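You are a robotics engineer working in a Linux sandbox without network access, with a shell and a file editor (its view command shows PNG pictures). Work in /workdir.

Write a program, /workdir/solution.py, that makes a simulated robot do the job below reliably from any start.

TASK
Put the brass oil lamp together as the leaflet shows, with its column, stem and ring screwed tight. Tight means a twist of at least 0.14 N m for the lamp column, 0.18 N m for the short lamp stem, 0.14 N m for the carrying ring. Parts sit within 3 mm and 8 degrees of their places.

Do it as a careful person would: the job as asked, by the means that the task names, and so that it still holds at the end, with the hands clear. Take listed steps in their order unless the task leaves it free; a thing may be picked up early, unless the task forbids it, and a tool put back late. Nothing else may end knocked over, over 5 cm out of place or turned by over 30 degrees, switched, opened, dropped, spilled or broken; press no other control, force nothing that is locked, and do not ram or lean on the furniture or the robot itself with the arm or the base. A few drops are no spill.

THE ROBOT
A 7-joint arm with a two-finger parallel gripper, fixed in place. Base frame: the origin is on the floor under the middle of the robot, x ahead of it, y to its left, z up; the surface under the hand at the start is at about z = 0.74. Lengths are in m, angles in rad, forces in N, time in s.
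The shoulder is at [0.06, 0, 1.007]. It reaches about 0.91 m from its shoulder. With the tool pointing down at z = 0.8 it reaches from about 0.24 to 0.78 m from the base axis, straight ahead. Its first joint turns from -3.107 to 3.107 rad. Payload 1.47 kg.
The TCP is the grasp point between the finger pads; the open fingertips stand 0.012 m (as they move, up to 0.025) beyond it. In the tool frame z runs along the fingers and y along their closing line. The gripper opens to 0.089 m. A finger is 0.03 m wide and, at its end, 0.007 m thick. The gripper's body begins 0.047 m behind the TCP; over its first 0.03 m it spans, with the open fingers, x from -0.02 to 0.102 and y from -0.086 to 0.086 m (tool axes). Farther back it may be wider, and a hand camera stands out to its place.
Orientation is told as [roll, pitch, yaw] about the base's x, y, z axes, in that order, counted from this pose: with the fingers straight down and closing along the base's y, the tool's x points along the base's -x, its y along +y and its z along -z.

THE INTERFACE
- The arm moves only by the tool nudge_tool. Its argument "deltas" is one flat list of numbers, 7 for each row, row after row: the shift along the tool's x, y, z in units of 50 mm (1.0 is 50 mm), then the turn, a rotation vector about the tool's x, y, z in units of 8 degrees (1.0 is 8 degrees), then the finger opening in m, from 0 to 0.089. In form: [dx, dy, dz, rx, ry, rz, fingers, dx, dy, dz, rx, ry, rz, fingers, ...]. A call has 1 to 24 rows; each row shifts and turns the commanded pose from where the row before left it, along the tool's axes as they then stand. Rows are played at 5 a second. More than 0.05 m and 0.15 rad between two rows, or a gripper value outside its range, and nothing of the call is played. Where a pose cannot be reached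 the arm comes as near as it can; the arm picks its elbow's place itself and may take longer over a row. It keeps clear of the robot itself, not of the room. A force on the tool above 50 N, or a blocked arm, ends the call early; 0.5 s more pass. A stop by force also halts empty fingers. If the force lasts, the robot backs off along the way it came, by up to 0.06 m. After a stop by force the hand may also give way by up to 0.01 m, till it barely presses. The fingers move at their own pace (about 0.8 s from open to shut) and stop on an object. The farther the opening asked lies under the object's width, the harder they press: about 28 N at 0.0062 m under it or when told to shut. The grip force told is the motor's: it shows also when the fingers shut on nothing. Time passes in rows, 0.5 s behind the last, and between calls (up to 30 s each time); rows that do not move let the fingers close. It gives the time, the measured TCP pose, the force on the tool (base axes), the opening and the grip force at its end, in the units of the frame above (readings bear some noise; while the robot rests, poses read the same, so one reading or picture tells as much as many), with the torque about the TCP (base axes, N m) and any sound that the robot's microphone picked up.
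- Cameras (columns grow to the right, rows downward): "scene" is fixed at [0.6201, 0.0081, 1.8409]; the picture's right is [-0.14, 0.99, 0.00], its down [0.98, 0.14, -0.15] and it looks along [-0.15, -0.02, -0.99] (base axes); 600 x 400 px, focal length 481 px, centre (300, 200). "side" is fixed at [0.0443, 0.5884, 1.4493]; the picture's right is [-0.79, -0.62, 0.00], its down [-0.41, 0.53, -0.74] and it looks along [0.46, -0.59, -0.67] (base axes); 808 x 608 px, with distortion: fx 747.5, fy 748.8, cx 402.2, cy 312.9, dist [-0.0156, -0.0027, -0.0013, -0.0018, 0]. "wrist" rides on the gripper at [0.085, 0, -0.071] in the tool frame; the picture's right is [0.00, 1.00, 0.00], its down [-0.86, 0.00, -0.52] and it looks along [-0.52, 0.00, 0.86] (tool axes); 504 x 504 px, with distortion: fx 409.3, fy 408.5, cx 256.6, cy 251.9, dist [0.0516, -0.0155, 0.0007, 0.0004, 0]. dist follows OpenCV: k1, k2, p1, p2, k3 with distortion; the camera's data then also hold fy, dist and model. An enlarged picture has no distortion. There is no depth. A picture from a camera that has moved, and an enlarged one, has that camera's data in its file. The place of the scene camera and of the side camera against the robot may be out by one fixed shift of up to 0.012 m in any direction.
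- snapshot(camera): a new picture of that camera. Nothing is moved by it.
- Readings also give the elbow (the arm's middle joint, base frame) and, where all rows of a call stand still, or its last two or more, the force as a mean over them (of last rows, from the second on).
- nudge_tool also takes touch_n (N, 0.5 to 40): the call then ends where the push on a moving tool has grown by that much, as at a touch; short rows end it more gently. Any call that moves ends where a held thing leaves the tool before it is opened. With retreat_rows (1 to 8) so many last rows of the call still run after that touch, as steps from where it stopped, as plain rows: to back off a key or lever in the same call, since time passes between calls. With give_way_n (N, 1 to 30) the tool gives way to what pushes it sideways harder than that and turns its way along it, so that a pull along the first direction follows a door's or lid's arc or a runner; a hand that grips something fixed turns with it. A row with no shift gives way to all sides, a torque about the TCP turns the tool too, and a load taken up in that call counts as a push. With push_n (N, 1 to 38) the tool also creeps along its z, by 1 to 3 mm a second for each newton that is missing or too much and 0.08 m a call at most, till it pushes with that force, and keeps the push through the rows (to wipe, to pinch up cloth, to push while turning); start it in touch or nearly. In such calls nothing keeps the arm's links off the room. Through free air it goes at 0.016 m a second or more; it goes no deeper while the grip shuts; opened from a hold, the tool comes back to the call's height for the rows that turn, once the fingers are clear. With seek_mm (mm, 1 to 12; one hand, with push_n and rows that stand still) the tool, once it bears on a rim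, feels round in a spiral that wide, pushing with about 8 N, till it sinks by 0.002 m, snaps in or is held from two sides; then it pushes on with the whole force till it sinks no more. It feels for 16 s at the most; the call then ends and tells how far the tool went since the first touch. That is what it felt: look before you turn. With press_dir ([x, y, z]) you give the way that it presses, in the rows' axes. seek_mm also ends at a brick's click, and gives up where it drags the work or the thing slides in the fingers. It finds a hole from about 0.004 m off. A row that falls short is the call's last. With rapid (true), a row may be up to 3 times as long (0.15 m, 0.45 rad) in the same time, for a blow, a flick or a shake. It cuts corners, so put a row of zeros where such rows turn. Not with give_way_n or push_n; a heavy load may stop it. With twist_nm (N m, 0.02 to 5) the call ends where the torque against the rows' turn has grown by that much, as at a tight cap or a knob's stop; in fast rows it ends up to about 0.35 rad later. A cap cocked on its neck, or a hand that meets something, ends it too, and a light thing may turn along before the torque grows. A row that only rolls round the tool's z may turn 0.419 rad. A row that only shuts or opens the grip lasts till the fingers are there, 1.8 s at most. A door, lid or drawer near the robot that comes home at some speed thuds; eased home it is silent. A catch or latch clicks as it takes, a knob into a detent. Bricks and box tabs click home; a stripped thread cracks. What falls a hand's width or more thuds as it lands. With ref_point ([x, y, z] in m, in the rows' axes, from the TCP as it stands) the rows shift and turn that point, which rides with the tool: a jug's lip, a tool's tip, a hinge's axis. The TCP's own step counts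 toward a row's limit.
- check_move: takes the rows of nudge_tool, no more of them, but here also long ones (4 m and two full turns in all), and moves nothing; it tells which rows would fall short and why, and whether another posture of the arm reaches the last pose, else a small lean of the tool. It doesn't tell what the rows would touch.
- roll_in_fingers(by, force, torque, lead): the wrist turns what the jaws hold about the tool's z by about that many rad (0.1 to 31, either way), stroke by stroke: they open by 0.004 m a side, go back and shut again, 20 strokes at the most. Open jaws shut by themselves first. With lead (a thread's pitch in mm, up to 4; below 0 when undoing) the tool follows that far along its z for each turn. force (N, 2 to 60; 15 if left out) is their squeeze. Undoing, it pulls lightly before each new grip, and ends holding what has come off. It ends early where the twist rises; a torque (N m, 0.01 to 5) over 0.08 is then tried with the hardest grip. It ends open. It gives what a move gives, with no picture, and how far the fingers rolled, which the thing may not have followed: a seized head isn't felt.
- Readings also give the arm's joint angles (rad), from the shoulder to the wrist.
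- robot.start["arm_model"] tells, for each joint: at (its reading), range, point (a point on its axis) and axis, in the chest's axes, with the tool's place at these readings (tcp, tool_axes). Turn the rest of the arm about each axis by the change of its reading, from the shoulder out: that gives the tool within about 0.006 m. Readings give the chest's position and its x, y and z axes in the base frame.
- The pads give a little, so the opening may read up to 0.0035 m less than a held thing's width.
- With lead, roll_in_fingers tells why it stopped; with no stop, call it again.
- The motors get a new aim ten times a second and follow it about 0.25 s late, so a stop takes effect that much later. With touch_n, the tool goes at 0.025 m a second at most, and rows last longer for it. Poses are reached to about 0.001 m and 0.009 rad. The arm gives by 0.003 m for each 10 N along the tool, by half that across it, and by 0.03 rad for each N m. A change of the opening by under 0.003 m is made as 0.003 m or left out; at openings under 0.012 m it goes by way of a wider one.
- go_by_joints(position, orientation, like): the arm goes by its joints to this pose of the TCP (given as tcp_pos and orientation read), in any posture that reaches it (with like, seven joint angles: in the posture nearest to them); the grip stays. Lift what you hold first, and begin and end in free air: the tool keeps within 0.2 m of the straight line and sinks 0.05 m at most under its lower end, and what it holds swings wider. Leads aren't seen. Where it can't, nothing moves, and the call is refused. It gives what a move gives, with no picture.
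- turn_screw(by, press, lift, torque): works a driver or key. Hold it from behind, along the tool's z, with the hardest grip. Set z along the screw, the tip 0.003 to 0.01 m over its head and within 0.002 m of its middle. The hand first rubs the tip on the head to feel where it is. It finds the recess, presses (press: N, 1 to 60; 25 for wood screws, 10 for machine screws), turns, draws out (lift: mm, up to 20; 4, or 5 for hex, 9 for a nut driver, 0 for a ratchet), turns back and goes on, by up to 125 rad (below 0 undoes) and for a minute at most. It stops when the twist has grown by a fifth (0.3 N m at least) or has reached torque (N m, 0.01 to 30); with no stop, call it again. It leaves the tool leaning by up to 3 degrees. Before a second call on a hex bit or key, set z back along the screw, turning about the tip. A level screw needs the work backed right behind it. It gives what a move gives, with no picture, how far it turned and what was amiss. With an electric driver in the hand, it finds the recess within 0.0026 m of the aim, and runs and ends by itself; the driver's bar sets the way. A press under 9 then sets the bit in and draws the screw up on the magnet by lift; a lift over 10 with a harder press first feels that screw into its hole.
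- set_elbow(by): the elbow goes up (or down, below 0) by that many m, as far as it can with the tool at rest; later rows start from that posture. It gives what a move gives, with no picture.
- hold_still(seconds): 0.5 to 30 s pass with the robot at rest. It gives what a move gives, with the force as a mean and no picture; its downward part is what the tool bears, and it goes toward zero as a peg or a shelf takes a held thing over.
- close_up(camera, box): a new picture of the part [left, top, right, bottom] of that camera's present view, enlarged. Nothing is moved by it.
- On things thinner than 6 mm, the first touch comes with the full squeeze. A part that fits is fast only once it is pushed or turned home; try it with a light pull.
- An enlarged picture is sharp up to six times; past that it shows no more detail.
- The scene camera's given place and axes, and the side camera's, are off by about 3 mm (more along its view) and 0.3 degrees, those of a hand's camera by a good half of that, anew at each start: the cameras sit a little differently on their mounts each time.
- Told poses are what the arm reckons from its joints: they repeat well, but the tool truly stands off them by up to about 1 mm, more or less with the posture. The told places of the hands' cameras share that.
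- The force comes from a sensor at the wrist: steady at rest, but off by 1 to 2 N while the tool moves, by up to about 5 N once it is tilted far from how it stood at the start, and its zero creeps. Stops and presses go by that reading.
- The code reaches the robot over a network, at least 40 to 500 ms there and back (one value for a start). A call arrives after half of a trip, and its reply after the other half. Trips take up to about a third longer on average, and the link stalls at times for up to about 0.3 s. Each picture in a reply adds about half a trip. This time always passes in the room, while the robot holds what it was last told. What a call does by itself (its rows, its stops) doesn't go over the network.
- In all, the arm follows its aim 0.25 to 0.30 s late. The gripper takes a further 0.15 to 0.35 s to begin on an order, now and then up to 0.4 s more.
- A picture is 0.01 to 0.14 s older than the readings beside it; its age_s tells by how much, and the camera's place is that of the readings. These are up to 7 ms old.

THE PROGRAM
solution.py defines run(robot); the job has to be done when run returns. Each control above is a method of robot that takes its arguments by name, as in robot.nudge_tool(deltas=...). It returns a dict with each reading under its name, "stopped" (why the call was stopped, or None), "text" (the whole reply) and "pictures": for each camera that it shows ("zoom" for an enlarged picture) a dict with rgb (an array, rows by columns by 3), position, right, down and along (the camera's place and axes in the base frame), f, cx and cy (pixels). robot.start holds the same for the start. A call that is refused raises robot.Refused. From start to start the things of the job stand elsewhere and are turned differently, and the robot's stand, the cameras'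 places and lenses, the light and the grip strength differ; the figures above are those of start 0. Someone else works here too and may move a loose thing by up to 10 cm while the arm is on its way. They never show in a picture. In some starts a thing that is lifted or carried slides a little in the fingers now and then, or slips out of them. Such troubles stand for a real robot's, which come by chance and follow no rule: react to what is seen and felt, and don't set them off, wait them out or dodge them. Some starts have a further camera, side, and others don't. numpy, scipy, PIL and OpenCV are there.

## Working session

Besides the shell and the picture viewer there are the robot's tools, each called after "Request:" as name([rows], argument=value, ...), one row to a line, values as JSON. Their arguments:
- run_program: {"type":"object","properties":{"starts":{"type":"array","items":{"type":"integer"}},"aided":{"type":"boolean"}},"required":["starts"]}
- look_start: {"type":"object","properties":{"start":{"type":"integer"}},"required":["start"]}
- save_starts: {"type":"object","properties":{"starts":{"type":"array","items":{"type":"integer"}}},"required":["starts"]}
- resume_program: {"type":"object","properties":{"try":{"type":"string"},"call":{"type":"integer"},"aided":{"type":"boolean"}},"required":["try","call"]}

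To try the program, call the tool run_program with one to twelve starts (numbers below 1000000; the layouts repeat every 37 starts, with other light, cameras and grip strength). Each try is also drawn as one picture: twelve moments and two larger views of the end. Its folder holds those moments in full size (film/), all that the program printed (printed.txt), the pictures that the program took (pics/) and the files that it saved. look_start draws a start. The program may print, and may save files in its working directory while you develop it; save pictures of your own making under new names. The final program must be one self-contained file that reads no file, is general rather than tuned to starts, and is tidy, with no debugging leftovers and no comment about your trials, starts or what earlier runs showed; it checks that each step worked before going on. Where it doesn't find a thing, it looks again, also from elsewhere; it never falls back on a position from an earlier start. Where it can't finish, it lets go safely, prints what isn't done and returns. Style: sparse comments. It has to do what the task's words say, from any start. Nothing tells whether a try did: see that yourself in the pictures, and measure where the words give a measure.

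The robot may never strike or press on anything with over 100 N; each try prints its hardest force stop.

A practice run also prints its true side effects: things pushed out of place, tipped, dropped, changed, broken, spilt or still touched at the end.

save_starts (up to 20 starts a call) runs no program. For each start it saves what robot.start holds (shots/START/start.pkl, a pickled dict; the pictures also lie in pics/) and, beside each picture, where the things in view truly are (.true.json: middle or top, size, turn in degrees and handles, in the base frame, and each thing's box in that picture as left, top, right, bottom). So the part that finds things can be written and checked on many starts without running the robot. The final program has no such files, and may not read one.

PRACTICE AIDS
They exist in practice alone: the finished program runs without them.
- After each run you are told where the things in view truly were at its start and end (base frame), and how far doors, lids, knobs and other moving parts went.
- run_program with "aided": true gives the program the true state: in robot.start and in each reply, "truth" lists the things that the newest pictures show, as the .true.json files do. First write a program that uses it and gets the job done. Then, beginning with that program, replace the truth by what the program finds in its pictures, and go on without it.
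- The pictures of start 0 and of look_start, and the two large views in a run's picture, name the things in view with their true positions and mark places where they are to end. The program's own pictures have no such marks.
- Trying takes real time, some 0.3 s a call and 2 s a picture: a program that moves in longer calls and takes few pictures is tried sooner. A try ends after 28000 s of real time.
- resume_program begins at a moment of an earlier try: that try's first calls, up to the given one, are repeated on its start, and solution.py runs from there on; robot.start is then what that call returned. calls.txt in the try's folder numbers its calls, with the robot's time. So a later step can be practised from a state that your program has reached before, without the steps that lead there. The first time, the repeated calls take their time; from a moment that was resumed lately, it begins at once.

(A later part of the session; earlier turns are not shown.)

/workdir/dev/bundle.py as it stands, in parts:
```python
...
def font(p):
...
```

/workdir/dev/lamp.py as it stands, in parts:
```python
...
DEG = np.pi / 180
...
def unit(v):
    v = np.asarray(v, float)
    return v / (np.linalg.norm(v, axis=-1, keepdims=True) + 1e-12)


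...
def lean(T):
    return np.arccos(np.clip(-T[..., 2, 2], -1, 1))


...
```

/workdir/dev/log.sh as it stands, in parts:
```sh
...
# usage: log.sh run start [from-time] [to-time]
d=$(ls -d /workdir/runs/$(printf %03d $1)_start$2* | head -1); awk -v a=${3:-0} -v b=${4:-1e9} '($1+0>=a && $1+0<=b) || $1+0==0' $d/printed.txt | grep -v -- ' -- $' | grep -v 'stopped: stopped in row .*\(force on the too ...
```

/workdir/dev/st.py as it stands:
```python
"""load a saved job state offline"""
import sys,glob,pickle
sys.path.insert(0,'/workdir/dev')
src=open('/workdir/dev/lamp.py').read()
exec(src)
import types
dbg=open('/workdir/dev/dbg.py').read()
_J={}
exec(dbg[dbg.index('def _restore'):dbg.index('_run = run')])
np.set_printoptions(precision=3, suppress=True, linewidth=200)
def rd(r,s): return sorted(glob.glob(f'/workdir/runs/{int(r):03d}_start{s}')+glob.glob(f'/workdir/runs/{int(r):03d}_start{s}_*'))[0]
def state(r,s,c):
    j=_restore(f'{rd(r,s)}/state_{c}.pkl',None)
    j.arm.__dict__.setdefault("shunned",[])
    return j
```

Request:
run_program(starts=[0,4,9,12,13,14])

```text
start 0: the program ran to its end; ended at 722 s after 511 calls; force stops 0; side effects: none; picture: runs/045_start0/film.png
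truly, at the start (base frame, m): lamp foot middle [0.471, -0.073, 0.762], turned -82.0 degrees; four-beaked oil font middle [0.404, 0.13, 0.758], turned 153.0 degrees; wick holder middle [0.425, 0.27, 0.758], turned -57.0 degrees; wick holder middle [0.636, -0.009, 0.758], turned 161.0 degrees; wick holder middle [0.62, 0.044, 0.758], turned 42.0 degrees; wick holder middle [0.595, -0.015, 0.758], turned -99.0 degrees; font lid middle [0.452, 0.348, 0.75], turned -162.0 degrees; lamp shade middle [0.455, -0.234, 0.793], turned -62.0 degrees; lamp shade middle [0.497, -0.313, 0.793], turned -62.0 degrees; lamp column middle [0.629, -0.176, 0.755], turned 49.0 degrees; short lamp stem middle [0.588, -0.454, 0.754], turned -133.0 degrees; carrying ring middle [0.342, -0.364, 0.748], turned 68.0 degrees; wick block middle [0.59, 0.23, 0.749], turned -90.0 degrees; leaflet middle [0.849, 0.042, 0.873], turned -91.0 degrees; shade block middle [0.476, -0.273, 0.751], turned -62.0 degrees; peg board middle [0.621, -0.302, 0.751], turned -82.0 degrees
truly, at the end (base frame, m): lamp foot middle [0.471, -0.072, 0.762], turned -83.0 degrees; four-beaked oil font middle [0.471, -0.072, 0.85], turned 68.0 degrees; wick holder middle [0.441, 0.0, 0.875], turned -109.0 degrees; wick holder middle [0.399, -0.102, 0.875], turned 71.0 degrees; wick holder middle [0.501, -0.144, 0.875], turned -30.0 degrees; wick holder middle [0.542, -0.042, 0.875], turned -108.0 degrees; font lid middle [0.471, -0.072, 0.876], turned 130.0 degrees; lamp shade middle [0.494, -0.014, 0.9], turned -22.0 degrees; lamp shade middle [0.446, -0.13, 0.9], turned 158.0 degrees; lamp column middle [0.471, -0.072, 0.835], turned 34.0 degrees; short lamp stem middle [0.471, -0.072, 0.917], turned 15.0 degrees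; carrying ring middle [0.471, -0.072, 0.97], turned 175.0 degrees; shade block middle [0.476, -0.273, 0.751], turned -62.0 degrees
s was asked; the commanded pos [-0.2 -0.1  0.6] [ 0.02 -0.02 -0.02] 
 668.3 c470 sink True 0.8637 [-0.2 -0.1  0.6] [ 0.02 -0.02 -0.02] 
 673.2 c473 -- 
 674.5 c476 track 0.847 [0.472 0.753 0.   ] 
 674.5 c476 font turned 0.8237 0.1268 0 
 674.5 c476 ring turned 0.9822 -0.2787 0 
 674.5 c476 sits shade 0.9825 [ 0.522 -0.246  0.89 ] [ 3.468 -1.488 -0.316] #78
 674.5 c476 -- 
 679.3 c480 locate shade 0.9911 [ 0.497 -0.314  0.794] 0.06046 #79
 679.3 c480 plan shade 0.2728 0 
 683.3 c483 pick shade 0.964 [-0.006  0.187  0.252] lean 0.06898 [0.    0.014] 0.056 [-0.574  0.316 -0.054  1.89   0.023  0.937 -1.122] #80
 689.6 c486 shut 0.0558 28 [-0.4  0.  -0.1] [-0.677 -0.249 -0.565] 
 691.4 c488 hold shade 0.996 0.996 [ 0.422 -0.034 -0.484] [-0.181 -0.247 -0.003] 0.0558 #81
 691.4 c488 -- 
 695.4 c491 hold shade 0.9561 0.9561 [-0.059  0.067  0.166] [-0.18  -0.114  0.006] 0.0558 #82
 697.0 c494 hold shade 0.9699 0.9699 [-0.043 -0.035  0.18 ] [ 0.072  0.177 -0.058] 0.0558 #83
 697.0 c494 target 0.9176 [-1.329  0.625  0.401] [-0.267  0.137 -0.125] [-0.377 -0.202  0.045  2.265  0.007  1.073  1.621] #84
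 702.8 c497 sink False 3.113 [ 0.4  0.  -1.1] [-0.01 -0.07 -0.01] 
 704.4 c498 stopped: stopped in row 5: the force on the tool changed by as much as was asked; the commanded pos [0.  0.4 0.4] [ 0.   -0.03 -0.01] 
 704.4 c498 sink True 0.8134 [0.  0.4 0.4] [ 0.   -0.03 -0.01] 
 708.4 c501 -- 
 709.7 c504 track 0.8294 [-1.338  0.676  0.   ] 
 709.7 c504 font turned 0.8612 -0.04272 0 
 709.7 c504 ring turned 0.8954 -0.9476 0 
 709.7 c504 sits shade 0.9747 [ 0.446 -0.537  0.063] [-3.366  1.574 -0.084] #85
 709.7 c504 -- 
 714.7 c507 track 0.8831 [-0.125  0.26   0.   ] 
 714.7 c507 font turned 0.8235 -0.03319 0 
 714.7 c507 ring turned 0.918 1.039 0 
 714.7 c507 sits shade 0.923 [ 0.655 -2.241 -0.457] [-3.403  1.188  0.172] #86
 714.7 c507 sits shade 0.9678 [-0.047  0.39   0.951] [ 3.503 -1.151 -0.325] #87
 714.7 c507 sits ring 0.915 [-0.103  0.303  0.89 ] [ 0.234  0.217 -0.14 ] #88
 714.7 c507 sits wick holder 0.8926 [ 1.075 -0.346  0.637] [-0.295 -0.693  0.007] #89
 714.7 c507 sits wick holder 0.897 [ 0.161 -0.494 -0.108] [-1.006 -0.509 -0.009] #90
 714.7 c507 sits wick holder 0.9344 [-0.106  0.149  1.185] [-0.135  1.518 -0.003] #91
 714.7 c507 sits wick holder 0.8654 [ 1.001  0.907 -0.011] [ 0.446 -1.19   0.016] #92
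 722.0 c511 track 0.8784 [-1.021  1.369  0.   ] 
 722.0 c511 font turned 0.9136 0.1624 0 
 722.0 c511 ring turned 0.94 0.2055 0 
 722.0 c511 NOTE inspect []

start 4: the program ran to its end; ended at 931 s after 553 calls; force stops 0; side effects: none; picture: runs/045_start4/film.png
truly, at the start (base frame, m): lamp foot middle [0.614, 0.256, 0.762], turned -32.0 degrees; four-beaked oil font middle [0.246, 0.464, 0.758], turned -112.0 degrees; wick holder middle [0.433, 0.346, 0.758], turned -28.0 degrees; wick holder middle [0.531, 0.339, 0.758], turned -17.0 degrees; wick holder middle [0.574, 0.493, 0.758], turned -119.0 degrees; wick holder middle [0.494, 0.406, 0.758], turned 36.0 degrees; font lid middle [0.37, 0.256, 0.75], turned 68.0 degrees; lamp shade middle [0.604, 0.059, 0.793], turned -40.0 degrees; lamp shade middle [0.673, 0.002, 0.793], turned -40.0 degrees; lamp column middle [0.787, 0.135, 0.767], turned 29.0 degrees; short lamp stem middle [0.769, 0.052, 0.754], turned 12.0 degrees; carrying ring middle [0.857, 0.235, 0.748], turned -177.0 degrees
truly, at the end (base frame, m): lamp foot middle [0.527, 0.208, 0.762], turned -32.0 degrees; four-beaked oil font middle [0.528, 0.208, 0.85], turned -40.0 degrees; wick holder middle [0.535, 0.13, 0.875], turned -48.0 degrees; wick holder middle [0.521, 0.286, 0.875], turned -17.0 degrees; wick holder middle [0.451, 0.201, 0.875], turned -99.0 degrees; wick holder middle [0.606, 0.215, 0.875], turned 14.0 degrees; font lid middle [0.527, 0.209, 0.876], turned 42.0 degrees; lamp shade middle [0.479, 0.248, 0.9], turned 50.0 degrees; lamp shade middle [0.579, 0.166, 0.9], turned -130.0 degrees; lamp column middle [0.527, 0.208, 0.835], turned 138.0 degrees; short lamp stem middle [0.527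, 0.208, 0.917], turned 75.0 degrees; carrying ring middle [0.527, 0.208, 0.969], turned -156.0 degrees; shade block middle [0.638, 0.03, 0.751], turned -40.0 degrees
sked; the commanded pos [1.  0.2 0.2] [-0.14 -0.04  0.01] 
 869.0 c513 sink True 0.7334 [1.  0.2 0.2] [-0.14 -0.04  0.01] 
 874.7 c516 -- 
 876.4 c519 track 0.7996 [ 1.089 -0.553  0.   ] 
 876.4 c519 font turned 0.7999 -0.1177 0 
 876.4 c519 ring turned 0.9808 0.2827 0 
 876.4 c519 sits shade 0.9643 [-1.173  0.397  0.602] [2.435 2.859 0.013] #86
 876.4 c519 -- 
 881.9 c523 locate shade 0.9753 [0.674 0.001 0.793] 0.069 #87
 881.9 c523 plan shade 0.2221 0 
 885.5 c526 pick shade 0.9889 [-0.12  -0.052  0.043] lean 0.06251 [0.    0.014] 0.056 [ 0.026  0.562 -0.031  1.517  0.021  1.059 -0.892] #88
 892.2 c529 shut 0.0556 27.6 [-0.3  0.4  2.3] [-0.549 -0.038  0.104] 
 894.3 c531 hold shade 0.9872 0.9872 [-0.006  0.282 -0.908] [-0.126 -0.158 -0.025] 0.0556 #89
 894.3 c531 -- 
 897.9 c534 hold shade 0.9666 0.9666 [-0.064  0.057  0.104] [-0.073  0.009 -0.014] 0.0556 #90
 900.4 c537 hold shade 0.9901 0.9901 [-0.032  0.009  0.108] [-0.004 -0.051  0.031] 0.0556 #91
 900.4 c537 target 0.9202 [ 1.198 -1.252 -0.053] [-0.077 -0.292 -0.009] [ 0.34   0.248 -0.03   1.737  0.007  1.154  1.004] #92
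 907.6 c540 sink False 3.847 [-0.3  0.3 -0.9] [-0.05 -0.03  0.01] 
 909.8 c541 stopped: stopped in row 7: the force on the tool changed by as much as was asked; the commanded pos [-0.6  0.5  0. ] [-0.07 -0.02  0.  ] 
 909.8 c541 sink True 0.5471 [-0.6  0.5  0. ] [-0.07 -0.02  0.  ] 
 914.5 c544 -- 
 916.2 c547 track 0.8551 [ 0.785 -1.071  0.   ] 
 916.2 c547 font turned 0.8968 0.08124 0 
 916.2 c547 ring turned 0.9175 0.9033 0 
 916.2 c547 sits shade 0.9918 [-0.428  1.293  0.313] [ 0.185  0.186 -0.094] #93
 916.2 c547 -- 
 922.4 c550 track 0.8505 [ 0.749 -0.574 -0.   ] 
 922.4 c550 font turned 0.9153 0.006276 0 
 922.4 c550 ring turned 0.8618 -0.4285 0 
 922.4 c550 sits shade 0.9876 [ 0.636  0.474 -0.236] [-0.161  0.006  0.052] #94
 922.4 c550 sits shade 0.9572 [-0.935  0.519  0.015] [ 2.497  2.854 -0.068] #95
 922.4 c550 sits wick holder 0.9527 [ 0.006  0.15  -1.653] [ 0.265 -0.602  0.004] #96
 922.4 c550 sits wick holder 0.942 [ 0.126  0.395 -0.434] [-0.295 -0.524 -0.   ] #97
 922.4 c550 sits wick holder 0.9 [-0.104  1.152  0.285] [-0.426  0.186  0.002] #98
 922.4 c550 sits wick holder 0.9324 [ 0.689  0.612 -0.442] [-0.422 -0.412 -0.003] #99
 922.4 c550 sits ring 0.8996 [-0.238 -0.118  0.204] [ 0.039  0.134 -0.33 ] #100
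 929.8 c553 track 0.8983 [ 0.816 -0.21   0.   ] 
 929.8 c553 font turned 0.8999 -0.06756 0 
 929.8 c553 ring turned 0.9301 -0.6451 0 
 929.8 c553 NOTE inspect []

start 9: the program ran to its end; ended at 748 s after 507 calls; force stops 0; side effects: none; picture: runs/045_start9/film.png
truly, at the start (base frame, m): lamp foot middle [0.564, 0.095, 0.762], turned 174.0 degrees; four-beaked oil font middle [0.355, 0.329, 0.758], turned 89.0 degrees; wick holder middle [0.547, 0.266, 0.758], turned -176.0 degrees; wick holder middle [0.497, 0.419, 0.758], turned 157.0 degrees; wick holder middle [0.605, 0.247, 0.758], turned 131.0 degrees; wick holder middle [0.651, 0.498, 0.758], turned -146.0 degrees; font lid middle [0.379, 0.554, 0.75], turned -55.0 degrees; lamp shade middle [0.439, -0.064, 0.793], turned -98.0 degrees; lamp shade middle [0.426, -0.154, 0.793], turned -98.0 degrees; lamp column middle [0.669, -0.31, 0.76], turned -114.0 degrees; short lamp stem middle [0.663, -0.02, 0.753], turned -115.0 degrees; carrying ring middle [0.322, -0.241, 0.748], turned -72.0 degrees; wick block middle [0.59, 0.38, 0.749], turned -90.0 degrees
truly, at the end (base frame, m): lamp foot middle [0.564, 0.096, 0.762], turned 174.0 degrees; four-beaked oil font middle [0.564, 0.096, 0.85], turned -147.0 degrees; wick holder middle [0.581, 0.173, 0.875], turned 158.0 degrees; wick holder middle [0.549, 0.02, 0.875], turned 110.0 degrees; wick holder middle [0.641, 0.08, 0.875], turned 106.0 degrees; wick holder middle [0.488, 0.113, 0.875], turned -160.0 degrees; font lid middle [0.565, 0.095, 0.876], turned -109.0 degrees; lamp shade middle [0.617, 0.131, 0.9], turned -57.0 degrees; lamp shade middle [0.509, 0.06, 0.9], turned 123.0 degrees; lamp column middle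 [0.564, 0.096, 0.835], turned -60.0 degrees; short lamp stem middle [0.564, 0.096, 0.917], turned -95.0 degrees; carrying ring middle [0.564, 0.096, 0.969], turned 23.0 degrees; shade block middle [0.432, -0.109, 0.751], turned -98.0 degrees; peg board middle [0.653, -0.182, 0.751], turned -84.0 degrees
 was asked; the commanded pos [ 0.   0.4 -0.3] [-0.06 -0.01  0.  ] 
 692.3 c465 sink True 0.36 [ 0.   0.4 -0.3] [-0.06 -0.01  0.  ] 
 696.5 c468 -- 
 697.9 c471 track 0.8808 [-0.614  0.582  0.   ] 
 697.9 c471 font turned 0.8414 0.0846 0 
 697.9 c471 ring turned 0.9287 0.746 0 
 697.9 c471 sits shade 0.9536 [ 0.636 -0.272  0.74 ] [ 2.372 -3.141 -0.264] #77
 697.9 c471 -- 
 703.2 c476 locate shade 0.9855 [ 0.426 -0.153  0.793] 0.04814 #78
 703.2 c476 plan shade 0.4801 0 
 706.1 c479 pick shade 0.9531 [-0.163 -0.072  0.027] lean 0.2277 [0.    0.014] 0.056 [-0.37  -0.119 -0.026  2.44  -0.002  0.817 -0.253] #79
 712.1 c482 shut 0.0556 28.2 [-0.1  0.7 -0.1] [0.527 0.211 0.316] 
 714.0 c484 hold shade 0.9997 0.9997 [ 0.066  0.305 -1.051] [-0.318 -0.252  0.118] 0.0556 #80
 714.0 c484 -- 
 719.3 c488 hold shade 0.9773 0.9773 [-0.01  -0.094  0.254] [ 0.126  0.077 -0.03 ] 0.0556 #81
 721.3 c491 hold shade 0.9759 0.9759 [-0.017  0.007  0.03 ] [-0.035 -0.082 -0.026] 0.0556 #82
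 721.3 c491 target 0.9141 [-0.366  0.891  0.215] [-0.125  0.202 -0.007] [ 0.079 -0.045  0.052  2.098  0.002  1.093  2.697] #83
 727.5 c494 sink False 3.336 [-0.3  0.2 -1.1] [-0.02 -0.05 -0.01] 
 729.5 c495 stopped: stopped in row 6: the force on the tool changed by as much as was asked; the commanded pos [-0.1  0.3 -0.4] [-0.04 -0.01 -0.01] 
 729.5 c495 sink True 0.2354 [-0.1  0.3 -0.4] [-0.04 -0.01 -0.01] 
 733.8 c498 -- 
 735.2 c501 track 0.8742 [0.445 0.16  0.   ] 
 735.2 c501 font turned 0.914 -0.06332 0 
 735.2 c501 ring turned 0.818 -0.3724 0 
 735.2 c501 sits shade 0.9745 [ 0.587 -0.959  0.141] [-0.222 -0.403  0.168] #84
 735.2 c501 -- 
 741.9 c504 track 0.8955 [-0.114  0.017  0.   ] 
 741.9 c504 font turned 0.882 0.08074 0 
 741.9 c504 ring turned 0.9576 0.2714 0 
 741.9 c504 sits ring 0.9385 [-0.239  0.089  0.594] [ 0.339  0.203 -0.168] #85
 741.9 c504 sits wick holder 0.8459 [-1.228  0.581  0.279] [1.277 2.241 0.01 ] #86
 741.9 c504 sits wick holder 0.9018 [0.618 0.004 0.517] [-0.147 -0.798  0.001] #87
 741.9 c504 sits wick holder 0.9106 [-0.223 -0.015  0.122] [ 0.122 -0.771 -0.   ] #88
 741.9 c504 sits shade 0.9622 [ 0.039 -0.031  0.331] [ 0.583 -0.285  0.052] #89
 741.9 c504 sits shade 0.8632 [ 1.658 -0.369  0.012] [ 2.389 -3.103  0.225] #90
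 741.9 c504 sits wick holder 0.7878 [ 0.279  0.729 -0.691] [ 0.984 -0.671  0.002] #91
 747.4 c507 track 0.8308 [0.455 0.731 0.   ] 
 747.4 c507 font turned 0.9177 -0.01367 0 
 747.4 c507 ring turned 0.9023 -0.1674 0 
 747.4 c507 NOTE inspect []

start 12: the program ran to its end; ended at 765 s after 509 calls; force stops 0; side effects: none; picture: runs/045_start12/film.png
truly, at the start (base frame, m): lamp foot middle [0.559, -0.026, 0.762], turned 93.0 degrees; four-beaked oil font middle [0.35, 0.085, 0.758], turned 158.0 degrees; wick holder middle [0.405, -0.16, 0.758], turned 63.0 degrees; wick holder middle [0.681, 0.272, 0.758], turned 35.0 degrees; wick holder middle [0.441, -0.073, 0.758], turned -175.0 degrees; wick holder middle [0.479, 0.162, 0.758], turned -165.0 degrees; font lid middle [0.406, 0.341, 0.75], turned 103.0 degrees; lamp shade middle [0.29, -0.319, 0.793], turned -85.0 degrees; lamp shade middle [0.298, -0.408, 0.793], turned -85.0 degrees; lamp column middle [0.569, -0.25, 0.756], turned -168.0 degrees; short lamp stem middle [0.475, -0.251, 0.754], turned -29.0 degrees; carrying ring middle [0.541, -0.52, 0.748], turned 168.0 degrees; wick block middle [0.54, 0.18, 0.749], turned -90.0 degrees; leaflet middle [0.773, -0.012, 0.873], turned -90.0 degrees
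truly, at the end (base frame, m): lamp foot middle [0.56, -0.026, 0.762], turned 92.0 degrees; four-beaked oil font middle [0.56, -0.025, 0.85], turned 63.0 degrees; wick holder middle [0.535, 0.048, 0.875], turned 85.0 degrees; wick holder middle [0.634, -0.001, 0.875], turned 38.0 degrees; wick holder middle [0.486, -0.05, 0.875], turned -172.0 degrees; wick holder middle [0.584, -0.1, 0.875], turned 159.0 degrees; font lid middle [0.56, -0.026, 0.876], turned 49.0 degrees; lamp shade middle [0.59, 0.033, 0.9], turned -27.0 degrees; lamp shade middle [0.53, -0.085, 0.9], turned 153.0 degrees; lamp column middle [0.56, -0.026, 0.835], turned 109.0 degrees; short lamp stem middle [0.56, -0.026, 0.917], turned -139.0 degrees; carrying ring middle [0.56, -0.026, 0.969], turned -160.0 degrees; leaflet middle [0.773, -0.012, 0.873], turned -90.0 degrees
the commanded pos [-1.   0.3  0.5] [-0.05 -0.14  0.01] 
 709.3 c468 sink True -0.3365 [-1.   0.3  0.5] [-0.05 -0.14  0.01] 
 713.9 c471 -- 
 715.1 c474 track 0.7913 [ 1.094 -0.378 -0.   ] 
 715.1 c474 font turned 0.849 -0.02078 0 
 715.1 c474 ring turned 0.8678 0.3342 0 
 715.1 c474 sits shade 0.901 [-0.4   -0.06   0.334] [ 0.146  0.303 -0.646] #79
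 715.1 c474 -- 
 720.8 c479 locate shade 0.9743 [ 0.297 -0.408  0.792] 0.02188 #80
 720.8 c479 plan shade 0.4525 0 
 723.9 c482 pick shade 0.8873 [0.179 0.133 0.039] lean 0.2306 [0.    0.014] 0.056 [-0.96   0.115 -0.086  2.168  0.01   0.859 -1.141] #81
 729.9 c485 shut 0.0558 23.5 [-1.1  0.4  0.3] [-0.036  0.008  0.146] 
 731.7 c487 hold shade 0.9917 0.9917 [ 0.5    0.377 -0.831] [-0.43  -0.193 -0.009] 0.0558 #82
 731.7 c487 -- 
 736.2 c490 hold shade 0.9737 0.9737 [-0.054  0.044  0.188] [-0.027 -0.269  0.08 ] 0.0558 #83
 738.1 c493 hold shade 0.9031 0.9031 [0.006 0.08  0.165] [-0.053  0.116 -0.004] 0.0558 #84
 738.1 c493 target 0.9165 [ 0.409  0.978 -0.44 ] [-0.051  0.069 -0.181] [-0.37   0.023  0.201  2.023 -0.021  1.089  1.868] #85
 744.5 c496 sink False 3.58 [-1.1  0.2 -0.5] [-0.02 -0.21  0.01] 
 746.4 c497 stopped: stopped in row 6: the force on the tool changed by as much as was asked; the commanded pos [-1.1  0.3  0.7] [-0.03 -0.18  0.01] 
 746.4 c497 sink True -0.02042 [-1.1  0.3  0.7] [-0.03 -0.18  0.01] 
 750.9 c500 -- 
 752.4 c503 track 0.7928 [0.196 0.842 0.   ] 
 752.4 c503 font turned 0.7903 -0.03355 0 
 752.4 c503 ring turned 0.6542 -0.0002918 90 
 752.4 c503 sits shade 0.91 [ 0.621 -0.106 -0.431] [0.213 0.177 0.816] #86
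 752.4 c503 -- 
 758.3 c506 track 0.7385 [ 1.08  -0.351 -0.   ] 
 758.3 c506 font turned 0.793 0.09725 0 
 758.3 c506 ring turned 0.8909 0.3375 0 
 758.3 c506 sits shade 0.7926 [-0.891 -0.34   1.863] [-0.148  0.085  0.108] #87
 758.3 c506 sits shade 0.9115 [-0.355 -0.461 -0.358] [-0.218  0.292 -0.346] #88
 758.3 c506 sits ring 0.8635 [-0.233  0.112  0.157] [ 0.283  0.127 -0.096] #89
 758.3 c506 sits wick holder 0.9026 [-0.398 -0.562  0.658] [-0.67  -1.612  0.003] #90
 758.3 c506 sits wick holder 0.8222 [-0.768 -0.937  0.016] [-0.914  0.608 -0.   ] #91
 758.3 c506 sits wick holder 0.8216 [-0.359  0.12   0.908] [ 0.682 -1.685  0.008] #92
 758.3 c506 sits wick holder 0.8601 [-0.196 -0.308  0.849] [-0.309 -1.248  0.013] #93
 764.1 c509 track 0.7963 [-0.139  0.708 -0.   ] 
 764.1 c509 font turned 0.7757 -0.01542 0 
 764.1 c509 ring turned 0.7546 0.3182 10 
 764.1 c509 NOTE inspect []

start 13: the program ran to its end; ended at 803 s after 527 calls; force stops 0; side effects: none; picture: runs/045_start13/film.png
truly, at the start (base frame, m): lamp foot middle [0.521, -0.23, 0.762], turned -4.0 degrees; four-beaked oil font middle [0.336, 0.004, 0.758], turned 84.0 degrees; wick holder middle [0.487, -0.061, 0.758], turned 142.0 degrees; wick holder middle [0.501, 0.01, 0.758], turned -104.0 degrees; wick holder middle [0.523, 0.177, 0.758], turned 168.0 degrees; wick holder middle [0.628, -0.041, 0.758], turned 106.0 degrees; font lid middle [0.372, 0.25, 0.75], turned -1.0 degrees; lamp shade middle [0.354, -0.348, 0.793], turned -109.0 degrees; lamp shade middle [0.325, -0.433, 0.793], turned -109.0 degrees; lamp column middle [0.348, -0.162, 0.756], turned -135.0 degrees; short lamp stem middle [0.367, -0.281, 0.753], turned -103.0 degrees; carrying ring middle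 [0.655, -0.336, 0.748], turned -149.0 degrees; wick block middle [0.59, 0.08, 0.749], turned -90.0 degrees
truly, at the end (base frame, m): lamp foot middle [0.52, -0.232, 0.762], turned -5.0 degrees; four-beaked oil font middle [0.521, -0.232, 0.85], turned -179.0 degrees; wick holder middle [0.466, -0.178, 0.875], turned 103.0 degrees; wick holder middle [0.576, -0.177, 0.875], turned -123.0 degrees; wick holder middle [0.467, -0.288, 0.875], turned 149.0 degrees; wick holder middle [0.577, -0.287, 0.875], turned 127.0 degrees; font lid middle [0.52, -0.232, 0.876], turned -65.0 degrees; lamp shade middle [0.587, -0.231, 0.9], turned -89.0 degrees; lamp shade middle [0.455, -0.234, 0.9], turned 91.0 degrees; lamp column middle [0.52, -0.232, 0.835], turned 65.0 degrees; short lamp stem middle [0.52, -0.232, 0.917], turned 80.0 degrees; carrying ring middle [0.52, -0.232, 0.969], turned 164.0 degrees; shade block middle [0.339, -0.39, 0.751], turned -109.0 degrees; peg board middle [0.56, -0.5, 0.751], turned -90.0 degrees
s asked; the commanded pos [-0.5  0.2  0. ] [-0.03 -0.03  0.02] 
 741.2 c484 sink True 0.5757 [-0.5  0.2  0. ] [-0.03 -0.03  0.02] 
 745.4 c487 -- 
 747.3 c490 track 0.8041 [-0.026  0.62   0.   ] 
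 747.3 c490 font turned 0.8416 -0.01187 0 
 747.3 c490 ring turned 0.8814 1.984 0 
 747.3 c490 sits shade 0.9494 [-0.248 -0.095  0.268] [0.453 0.069 0.213] #81
 747.3 c490 -- 
 753.5 c495 locate shade 0.9842 [ 0.325 -0.432  0.793] 0.0583 #82
 753.5 c495 plan shade 0.5032 0 
 757.5 c498 pick shade 0.8303 [ 0.525 -0.542  1.221] lean 0.2517 [0.    0.014] 0.056 [-0.993  0.218 -0.031  2.028  0.014  0.894 -0.696] #83
 763.5 c501 shut 0.0556 25 [ 0.   0.6 -0.2] [ 0.737 -0.325  0.237] 
 765.4 c503 hold shade 0.9944 0.9944 [-0.733  0.422 -0.161] [-0.476 -0.054  0.198] 0.0556 #84
 765.4 c503 -- 
 772.3 c508 hold shade 0.972 0.972 [-0.146 -0.109  0.323] [ 0.196  0.012 -0.049] 0.0556 #85
 774.2 c511 hold shade 0.9607 0.9607 [0.028 0.119 0.039] [-0.225  0.035  0.102] 0.0556 #86
 774.2 c511 target 0.8871 [ 0.76  -0.233  0.334] [-0.093  0.174  0.085] [-0.552 -0.038  0.017  2.089 -0.002  1.089  2.599] #87
 780.5 c514 sink False 3.219 [ 0.1  0.2 -1.1] [-0.02 -0.06  0.01] 
 782.1 c515 stopped: stopped in row 5: the force on the tool changed by as much as was asked; the commanded pos [ 0.   0.5 -0.1] [ 0.   -0.03  0.02] 
 782.1 c515 sink True 0.8192 [ 0.   0.5 -0.1] [ 0.   -0.03  0.02] 
 786.4 c518 -- 
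 788.0 c521 track 0.8763 [ 0.448 -0.5    0.   ] 
 788.0 c521 font turned 0.8592 0.1316 0 
 788.0 c521 ring turned 0.675 -1.359 90 
 788.0 c521 sits shade 0.9075 [ 0.345 -0.582 -0.087] [-0.291 -0.271 -0.135] #88
 788.0 c521 -- 
 796.0 c524 track 0.8003 [ 0.096 -0.547  0.   ] 
 796.0 c524 font turned 0.8581 -0.02233 0 
 796.0 c524 ring turned 0.8394 0.1588 0 
 796.0 c524 sits shade 0.8652 [-0.391  1.558  0.283] [ 1.754 -0.53   0.123] #89
 796.0 c524 sits shade 0.8474 [ 1.405 -0.693 -0.   ] [-0.036 -0.324  0.612] #90
 796.0 c524 sits ring 0.8537 [-0.259  0.01   0.974] [ 0.461 -0.284 -0.186] #91
 796.0 c524 sits wick holder 0.869 [-1.452  1.19   2.084] [1.19  2.292 0.001] #92
 796.0 c524 sits wick holder 0.8627 [-0.58   0.933  0.553] [ 0.497  0.712 -0.001] #93
 796.0 c524 sits wick holder 0.7741 [ 0.76   0.974 -0.753] [ 1.416 -0.355  0.015] #94
 796.0 c524 sits wick holder 0.7993 [ 0.22  -0.415 -1.028] [ 0.226  0.219 -0.002] #95
 802.5 c527 track 0.7759 [ 0.292 -0.395  0.   ] 
 802.5 c527 font turned 0.909 -0.1836 0 
 802.5 c527 ring turned 0.7776 -0.3853 0 
 802.5 c527 NOTE inspect []

start 14: the program ran to its end; ended at 778 s after 475 calls; force stops 0; side effects: none; picture: runs/045_start14/film.png
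truly, at the start (base frame, m): lamp foot middle [0.327, -0.234, 0.762], turned -93.0 degrees; four-beaked oil font middle [0.506, -0.07, 0.758], turned -101.0 degrees; wick holder middle [0.415, 0.098, 0.758], turned 176.0 degrees; wick holder middle [0.649, 0.096, 0.747], turned -78.0 degrees; wick holder middle [0.308, -0.11, 0.758], turned 104.0 degrees; wick holder middle [0.537, -0.268, 0.758], turned -118.0 degrees; font lid middle [0.38, 0.322, 0.75], turned 118.0 degrees; lamp shade middle [0.321, -0.399, 0.793], turned -70.0 degrees; lamp shade middle [0.352, -0.484, 0.793], turned -70.0 degrees; lamp column middle [0.591, -0.537, 0.756], turned -11.0 degrees; short lamp stem middle [0.634, -0.271, 0.754], turned 72.0 degrees; carrying ring middle [0.618, -0.365, 0.748], turned -11.0 degrees; wick block middle [0.587, 0.124, 0.749], turned -81.0 degrees
truly, at the end (base frame, m): lamp foot middle [0.327, -0.234, 0.762], turned -94.0 degrees; four-beaked oil font middle [0.327, -0.234, 0.85], turned -144.0 degrees; wick holder middle [0.403, -0.246, 0.875], turned 131.0 degrees; wick holder middle [0.249, -0.221, 0.875], turned -99.0 degrees; wick holder middle [0.34, -0.157, 0.875], turned 100.0 degrees; wick holder middle [0.314, -0.311, 0.875], turned -123.0 degrees; font lid middle [0.327, -0.235, 0.876], turned 13.0 degrees; lamp shade middle [0.381, -0.195, 0.9], turned -54.0 degrees; lamp shade middle [0.273, -0.273, 0.9], turned 126.0 degrees; lamp column middle [0.327, -0.234, 0.835], turned -161.0 degrees; short lamp stem middle [0.327, -0.234, 0.917], turned -37.0 degrees; carrying ring middle [0.327, -0.234, 0.969], turned -92.0 degrees; shade block middle [0.337, -0.442, 0.751], turned -70.0 degrees
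sked; the commanded pos [0.3 0.1 0. ] [ 0.    0.06 -0.01] 
 711.1 c430 sink True 0.5177 [0.3 0.1 0. ] [ 0.    0.06 -0.01] 
 715.5 c433 -- 
 717.8 c436 track 0.8346 [ 0.156  0.007 -0.   ] 
 717.8 c436 font turned 0.8811 0.1289 0 
 717.8 c436 ring turned 0.9581 -0.1632 0 
 717.8 c436 sits shade 0.9813 [ 0.028 -0.385  0.158] [0.058 0.068 0.086] #72
 717.8 c436 -- 
 721.0 c439 locate shade 0.9859 [ 0.351 -0.484  0.792] 0.01732 #73
 721.0 c439 plan shade 0.2995 0 
 725.2 c442 pick shade 0.9355 [-0.279 -0.031  0.047] lean 0.05936 [0.    0.014] 0.056 [-1.016  0.403 -0.014  1.766  0.007  0.972 -1.382] #74
 731.5 c445 shut 0.0554 27.8 [ 0.5 -0.3 -0.6] [ 0.387 -0.184  0.177] 
 733.5 c447 hold shade 0.9796 0.9796 [ 0.081 -0.139 -0.605] [ 0.209 -0.11  -0.022] 0.0554 #75
 733.5 c447 -- 
 740.5 c452 hold shade 0.9656 0.9656 [-0.001 -0.047  0.185] [ 0.195  0.002 -0.011] 0.0554 #76
 742.8 c455 hold shade 0.9669 0.9669 [-0.016  0.005  0.191] [-0.008  0.119  0.072] 0.0554 #77
 742.8 c455 target 0.9078 [ 0.027 -0.049 -0.748] [-0.105  0.215 -0.038] [-0.908 -0.417  0.002  2.452 -0.003  1.11   1.618] #78
 749.5 c458 sink False 4.301 [ 0.2  0.  -1.2] [ 0.02  0.01 -0.01] 
 751.6 c459 stopped: stopped in row 7: the force on the tool changed by as much as was asked; the commanded pos [ 0.3 -0.1 -0.2] [ 0.06  0.06 -0.01] 
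 751.6 c459 sink True 0.3007 [ 0.3 -0.1 -0.2] [ 0.06  0.06 -0.01] 
 756.0 c462 -- 
 757.5 c465 track 0.853 [ 1.061  0.212 -0.   ] 
 757.5 c465 font turned 0.8646 0.01096 0 
 757.5 c465 ring turned 0.848 0.1435 0 
 757.5 c465 sits shade 0.9875 [ 0.064 -0.263 -0.395] [ 0.039 -0.195  0.219] #79
 757.5 c465 -- 
 764.5 c469 track 0.8684 [-0.077  0.092 -0.   ] 
 764.5 c469 font turned 0.8941 0.1126 0 
 764.5 c469 ring turned 0.9722 0.6406 0 
 764.5 c469 sits shade 0.8879 [-0.556 -1.367 -0.023] [-0.399 -0.135  0.093] #80
 764.5 c469 sits shade 0.9649 [ 0.008 -0.371 -0.255] [-0.02   0.375  0.127] #81
 764.5 c469 sits ring 0.9169 [-0.016  0.161 -0.217] [0.162 0.145 0.   ] #82
 764.5 c469 sits wick holder 0.9212 [-0.64   0.026  0.669] [-0.293  0.207  0.   ] #83
 764.5 c469 sits wick holder 0.9197 [ 0.124 -0.268 -0.149] [-1.092 -0.435 -0.002] #84
 764.5 c469 sits wick holder 0.8699 [ 0.618  0.177 -0.338] [ 0.666 -0.156  0.003] #85
 764.5 c469 sits wick holder 0.9848 [-1.557 -0.409 -0.306] [-0.341  2.908 -0.008] #86
 777.4 c475 track 0.8661 [ 0.468 -0.002 -0.   ] 
 777.4 c475 font turned 0.9038 -0.008485 0 
 777.4 c475 ring turned 0.913 -0.5484 0 
 777.4 c475 NOTE inspect []
```

```bash
cd /workdir/dev && cat > t9.py <<'E'
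from st import *
import re,os
for d in sorted(glob.glob('/workdir/runs/04[35]_*')+glob.glob('/workdir/runs/02[67]_*')):
    lines=open(d+'/printed.txt').read().splitlines()
    for i,l in enumerate(lines):
        if ' target ' in l and any('hold shade' in x for x in lines[i-2:i]):
            n=int(l.split('#')[-1])
            nxt=[x for x in lines[i:i+16] if 'sits shade' in x]
            sinks=[x for x in lines[i:i+8] if ' sink ' in x]
            if not nxt or not os.path.exists(d+'/dbg/%03d.pkl'%n): continue
            m=int(nxt[0].split('#')[-1])
            a=pickle.load(open(d+'/dbg/%03d.pkl'%n,'rb')); b=pickle.load(open(d+'/dbg/%03d.pkl'%m,'rb'))
            S=b['shown'][0][1]; font=[T for k,T,f in b['all'] if k=='font'][0]
            out=unit((S[:3,3]-font[:3,3])*[1,1,0])
            held=a['shown'][-1][1]
            print(d[-11:], 'tilt out %.1f'%(S[:3,2]@out/DEG), 'r %.1f'%(1000*np.linalg.norm((S[:3,3]-font[:3,3])[:2])), 'held tilt %.1f'%(held[:3,2]@out/DEG), 'toolx.out %.2f'%(a['tool'][:3,0]@out), 'lean %.0f'%(lean(a['tool'])/DEG), re.sub(' +',' ',sinks[-1][14:]))
E
python3 t9.py
```

```text
026_start18 tilt out -0.0 r 65.7 held tilt 0.1 toolx.out 0.01 lean 0 nk True 0.6786 [ 0.1 0.7 -0.1] [-0.12 0.04 0.02] 
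026_start18 tilt out -0.1 r 67.0 held tilt -0.1 toolx.out 0.01 lean 1 nk True 0.5134 [-0.5 1.3 -0.5] [-0.09 0.1 0. ] 
/026_start5 tilt out 0.1 r 65.3 held tilt 0.1 toolx.out 0.01 lean 1 nk False -0.08225 [-0.8 -0.8 2.8] [0. 0.02 0. ] 
/026_start5 tilt out -0.2 r 65.6 held tilt -0.0 toolx.out 0.01 lean 10 nk False 0.04892 [-0.5 -0.8 2.7] [0. 0.02 0. ] 
/027_start4 tilt out -0.3 r 65.4 held tilt 0.1 toolx.out 0.01 lean 1 nk True 8.363 [0.1 0.4 0.2] [-0.08 0.01 0. ] 
/027_start7 tilt out -0.1 r 66.4 held tilt -0.1 toolx.out 0.03 lean 20 nk False -0.1691 [-0.9 -0.6 1.6] [ 0.05 0.08 -0.04] 
043_start10 tilt out -1.6 r 65.1 held tilt -1.2 toolx.out 0.94 lean 19 nk True 0.5419 [0.1 0.8 0.1] [-0.15 0.03 0.03] 
043_start10 tilt out 0.1 r 65.8 held tilt -0.2 toolx.out -0.35 lean 70 nk True 0.2618 [ 0.1 0.3 -0.2] [ 0.01 -0.03 0. ] 
043_start11 tilt out -0.2 r 64.8 held tilt -0.4 toolx.out 1.00 lean 1 nk True 0.4636 [0.1 0.4 1.1] [-0.06 0.04 0. ] 
043_start11 tilt out -0.1 r 65.9 held tilt 0.2 toolx.out 0.01 lean 91 nk True 0.3887 [-0.6 3.3 2.4] [-0.22 0.18 -0.38] 
/043_start6 tilt out -0.2 r 66.9 held tilt -0.2 toolx.out -0.35 lean 69 nk True -0.3427 [-0.6 0.3 1.2] [-0.12 -0.01 -0.1 ] 
/043_start6 tilt out 0.3 r 64.6 held tilt -0.1 toolx.out 0.64 lean 50 nk True 0.5319 [ 0.4 -1. 0.8] [-0.02 0.09 -0.05] 
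/043_start8 tilt out -4.2 r 66.7 held tilt -0.8 toolx.out 1.00 lean 1 nk True 0.1813 [-0.1 -0.3 0.4] [ 0.06 -0.01 0.01] 
/043_start8 tilt out -4.0 r 65.0 held tilt 0.1 toolx.out 1.00 lean 4 nk True 0.7606 [ 0.1 -1. 0.7] [0.02 0.06 0. ] 
/045_start0 tilt out -4.0 r 66.3 held tilt 0.0 toolx.out 1.00 lean 0 nk True 0.8637 [-0.2 -0.1 0.6] [ 0.02 -0.02 -0.02] 
/045_start0 tilt out -4.0 r 66.3 held tilt -0.0 toolx.out 1.00 lean 0 nk True 0.8134 [0. 0.4 0.4] [ 0. -0.03 -0.01] 
045_start12 tilt out -0.1 r 66.6 held tilt -0.7 toolx.out 1.00 lean 0 nk True -0.3365 [-1. 0.3 0.5] [-0.05 -0.14 0.01] 
045_start12 tilt out 0.0 r 64.8 held tilt -0.4 toolx.out 1.00 lean 1 nk True -0.02042 [-1.1 0.3 0.7] [-0.03 -0.18 0.01] 
045_start13 tilt out -0.2 r 66.0 held tilt -0.9 toolx.out 1.00 lean 0 nk True 0.5757 [-0.5 0.2 0. ] [-0.03 -0.03 0.02] 
045_start13 tilt out 0.1 r 64.9 held tilt 0.2 toolx.out 1.00 lean 0 nk True 0.8192 [ 0. 0.5 -0.1] [ 0. -0.03 0.02] 
045_start14 tilt out -0.2 r 66.1 held tilt 0.5 toolx.out 1.00 lean 0 nk True 0.5177 [0.3 0.1 0. ] [ 0. 0.06 -0.01] 
045_start14 tilt out -0.1 r 66.1 held tilt -0.3 toolx.out 1.00 lean 0 nk True 0.3007 [ 0.3 -0.1 -0.2] [ 0.06 0.06 -0.01] 
/045_start4 tilt out -4.0 r 66.0 held tilt -0.0 toolx.out 1.00 lean 1 nk True 0.7334 [1. 0.2 0.2] [-0.14 -0.04 0.01] 
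/045_start4 tilt out -0.0 r 66.6 held tilt 0.1 toolx.out 1.00 lean 0 nk True 0.5471 [-0.6 0.5 0. ] [-0.07 -0.02 0. ] 
/045_start9 tilt out -4.2 r 66.9 held tilt -0.8 toolx.out 1.00 lean 1 nk True 0.36 [ 0. 0.4 -0.3] [-0.06 -0.01 0. ] 
/045_start9 tilt out -0.0 r 65.9 held tilt -0.2 toolx.out 1.00 lean 0 nk True 0.2354 [-0.1 0.3 -0.4] [-0.04 -0.01 -0.01] 
```

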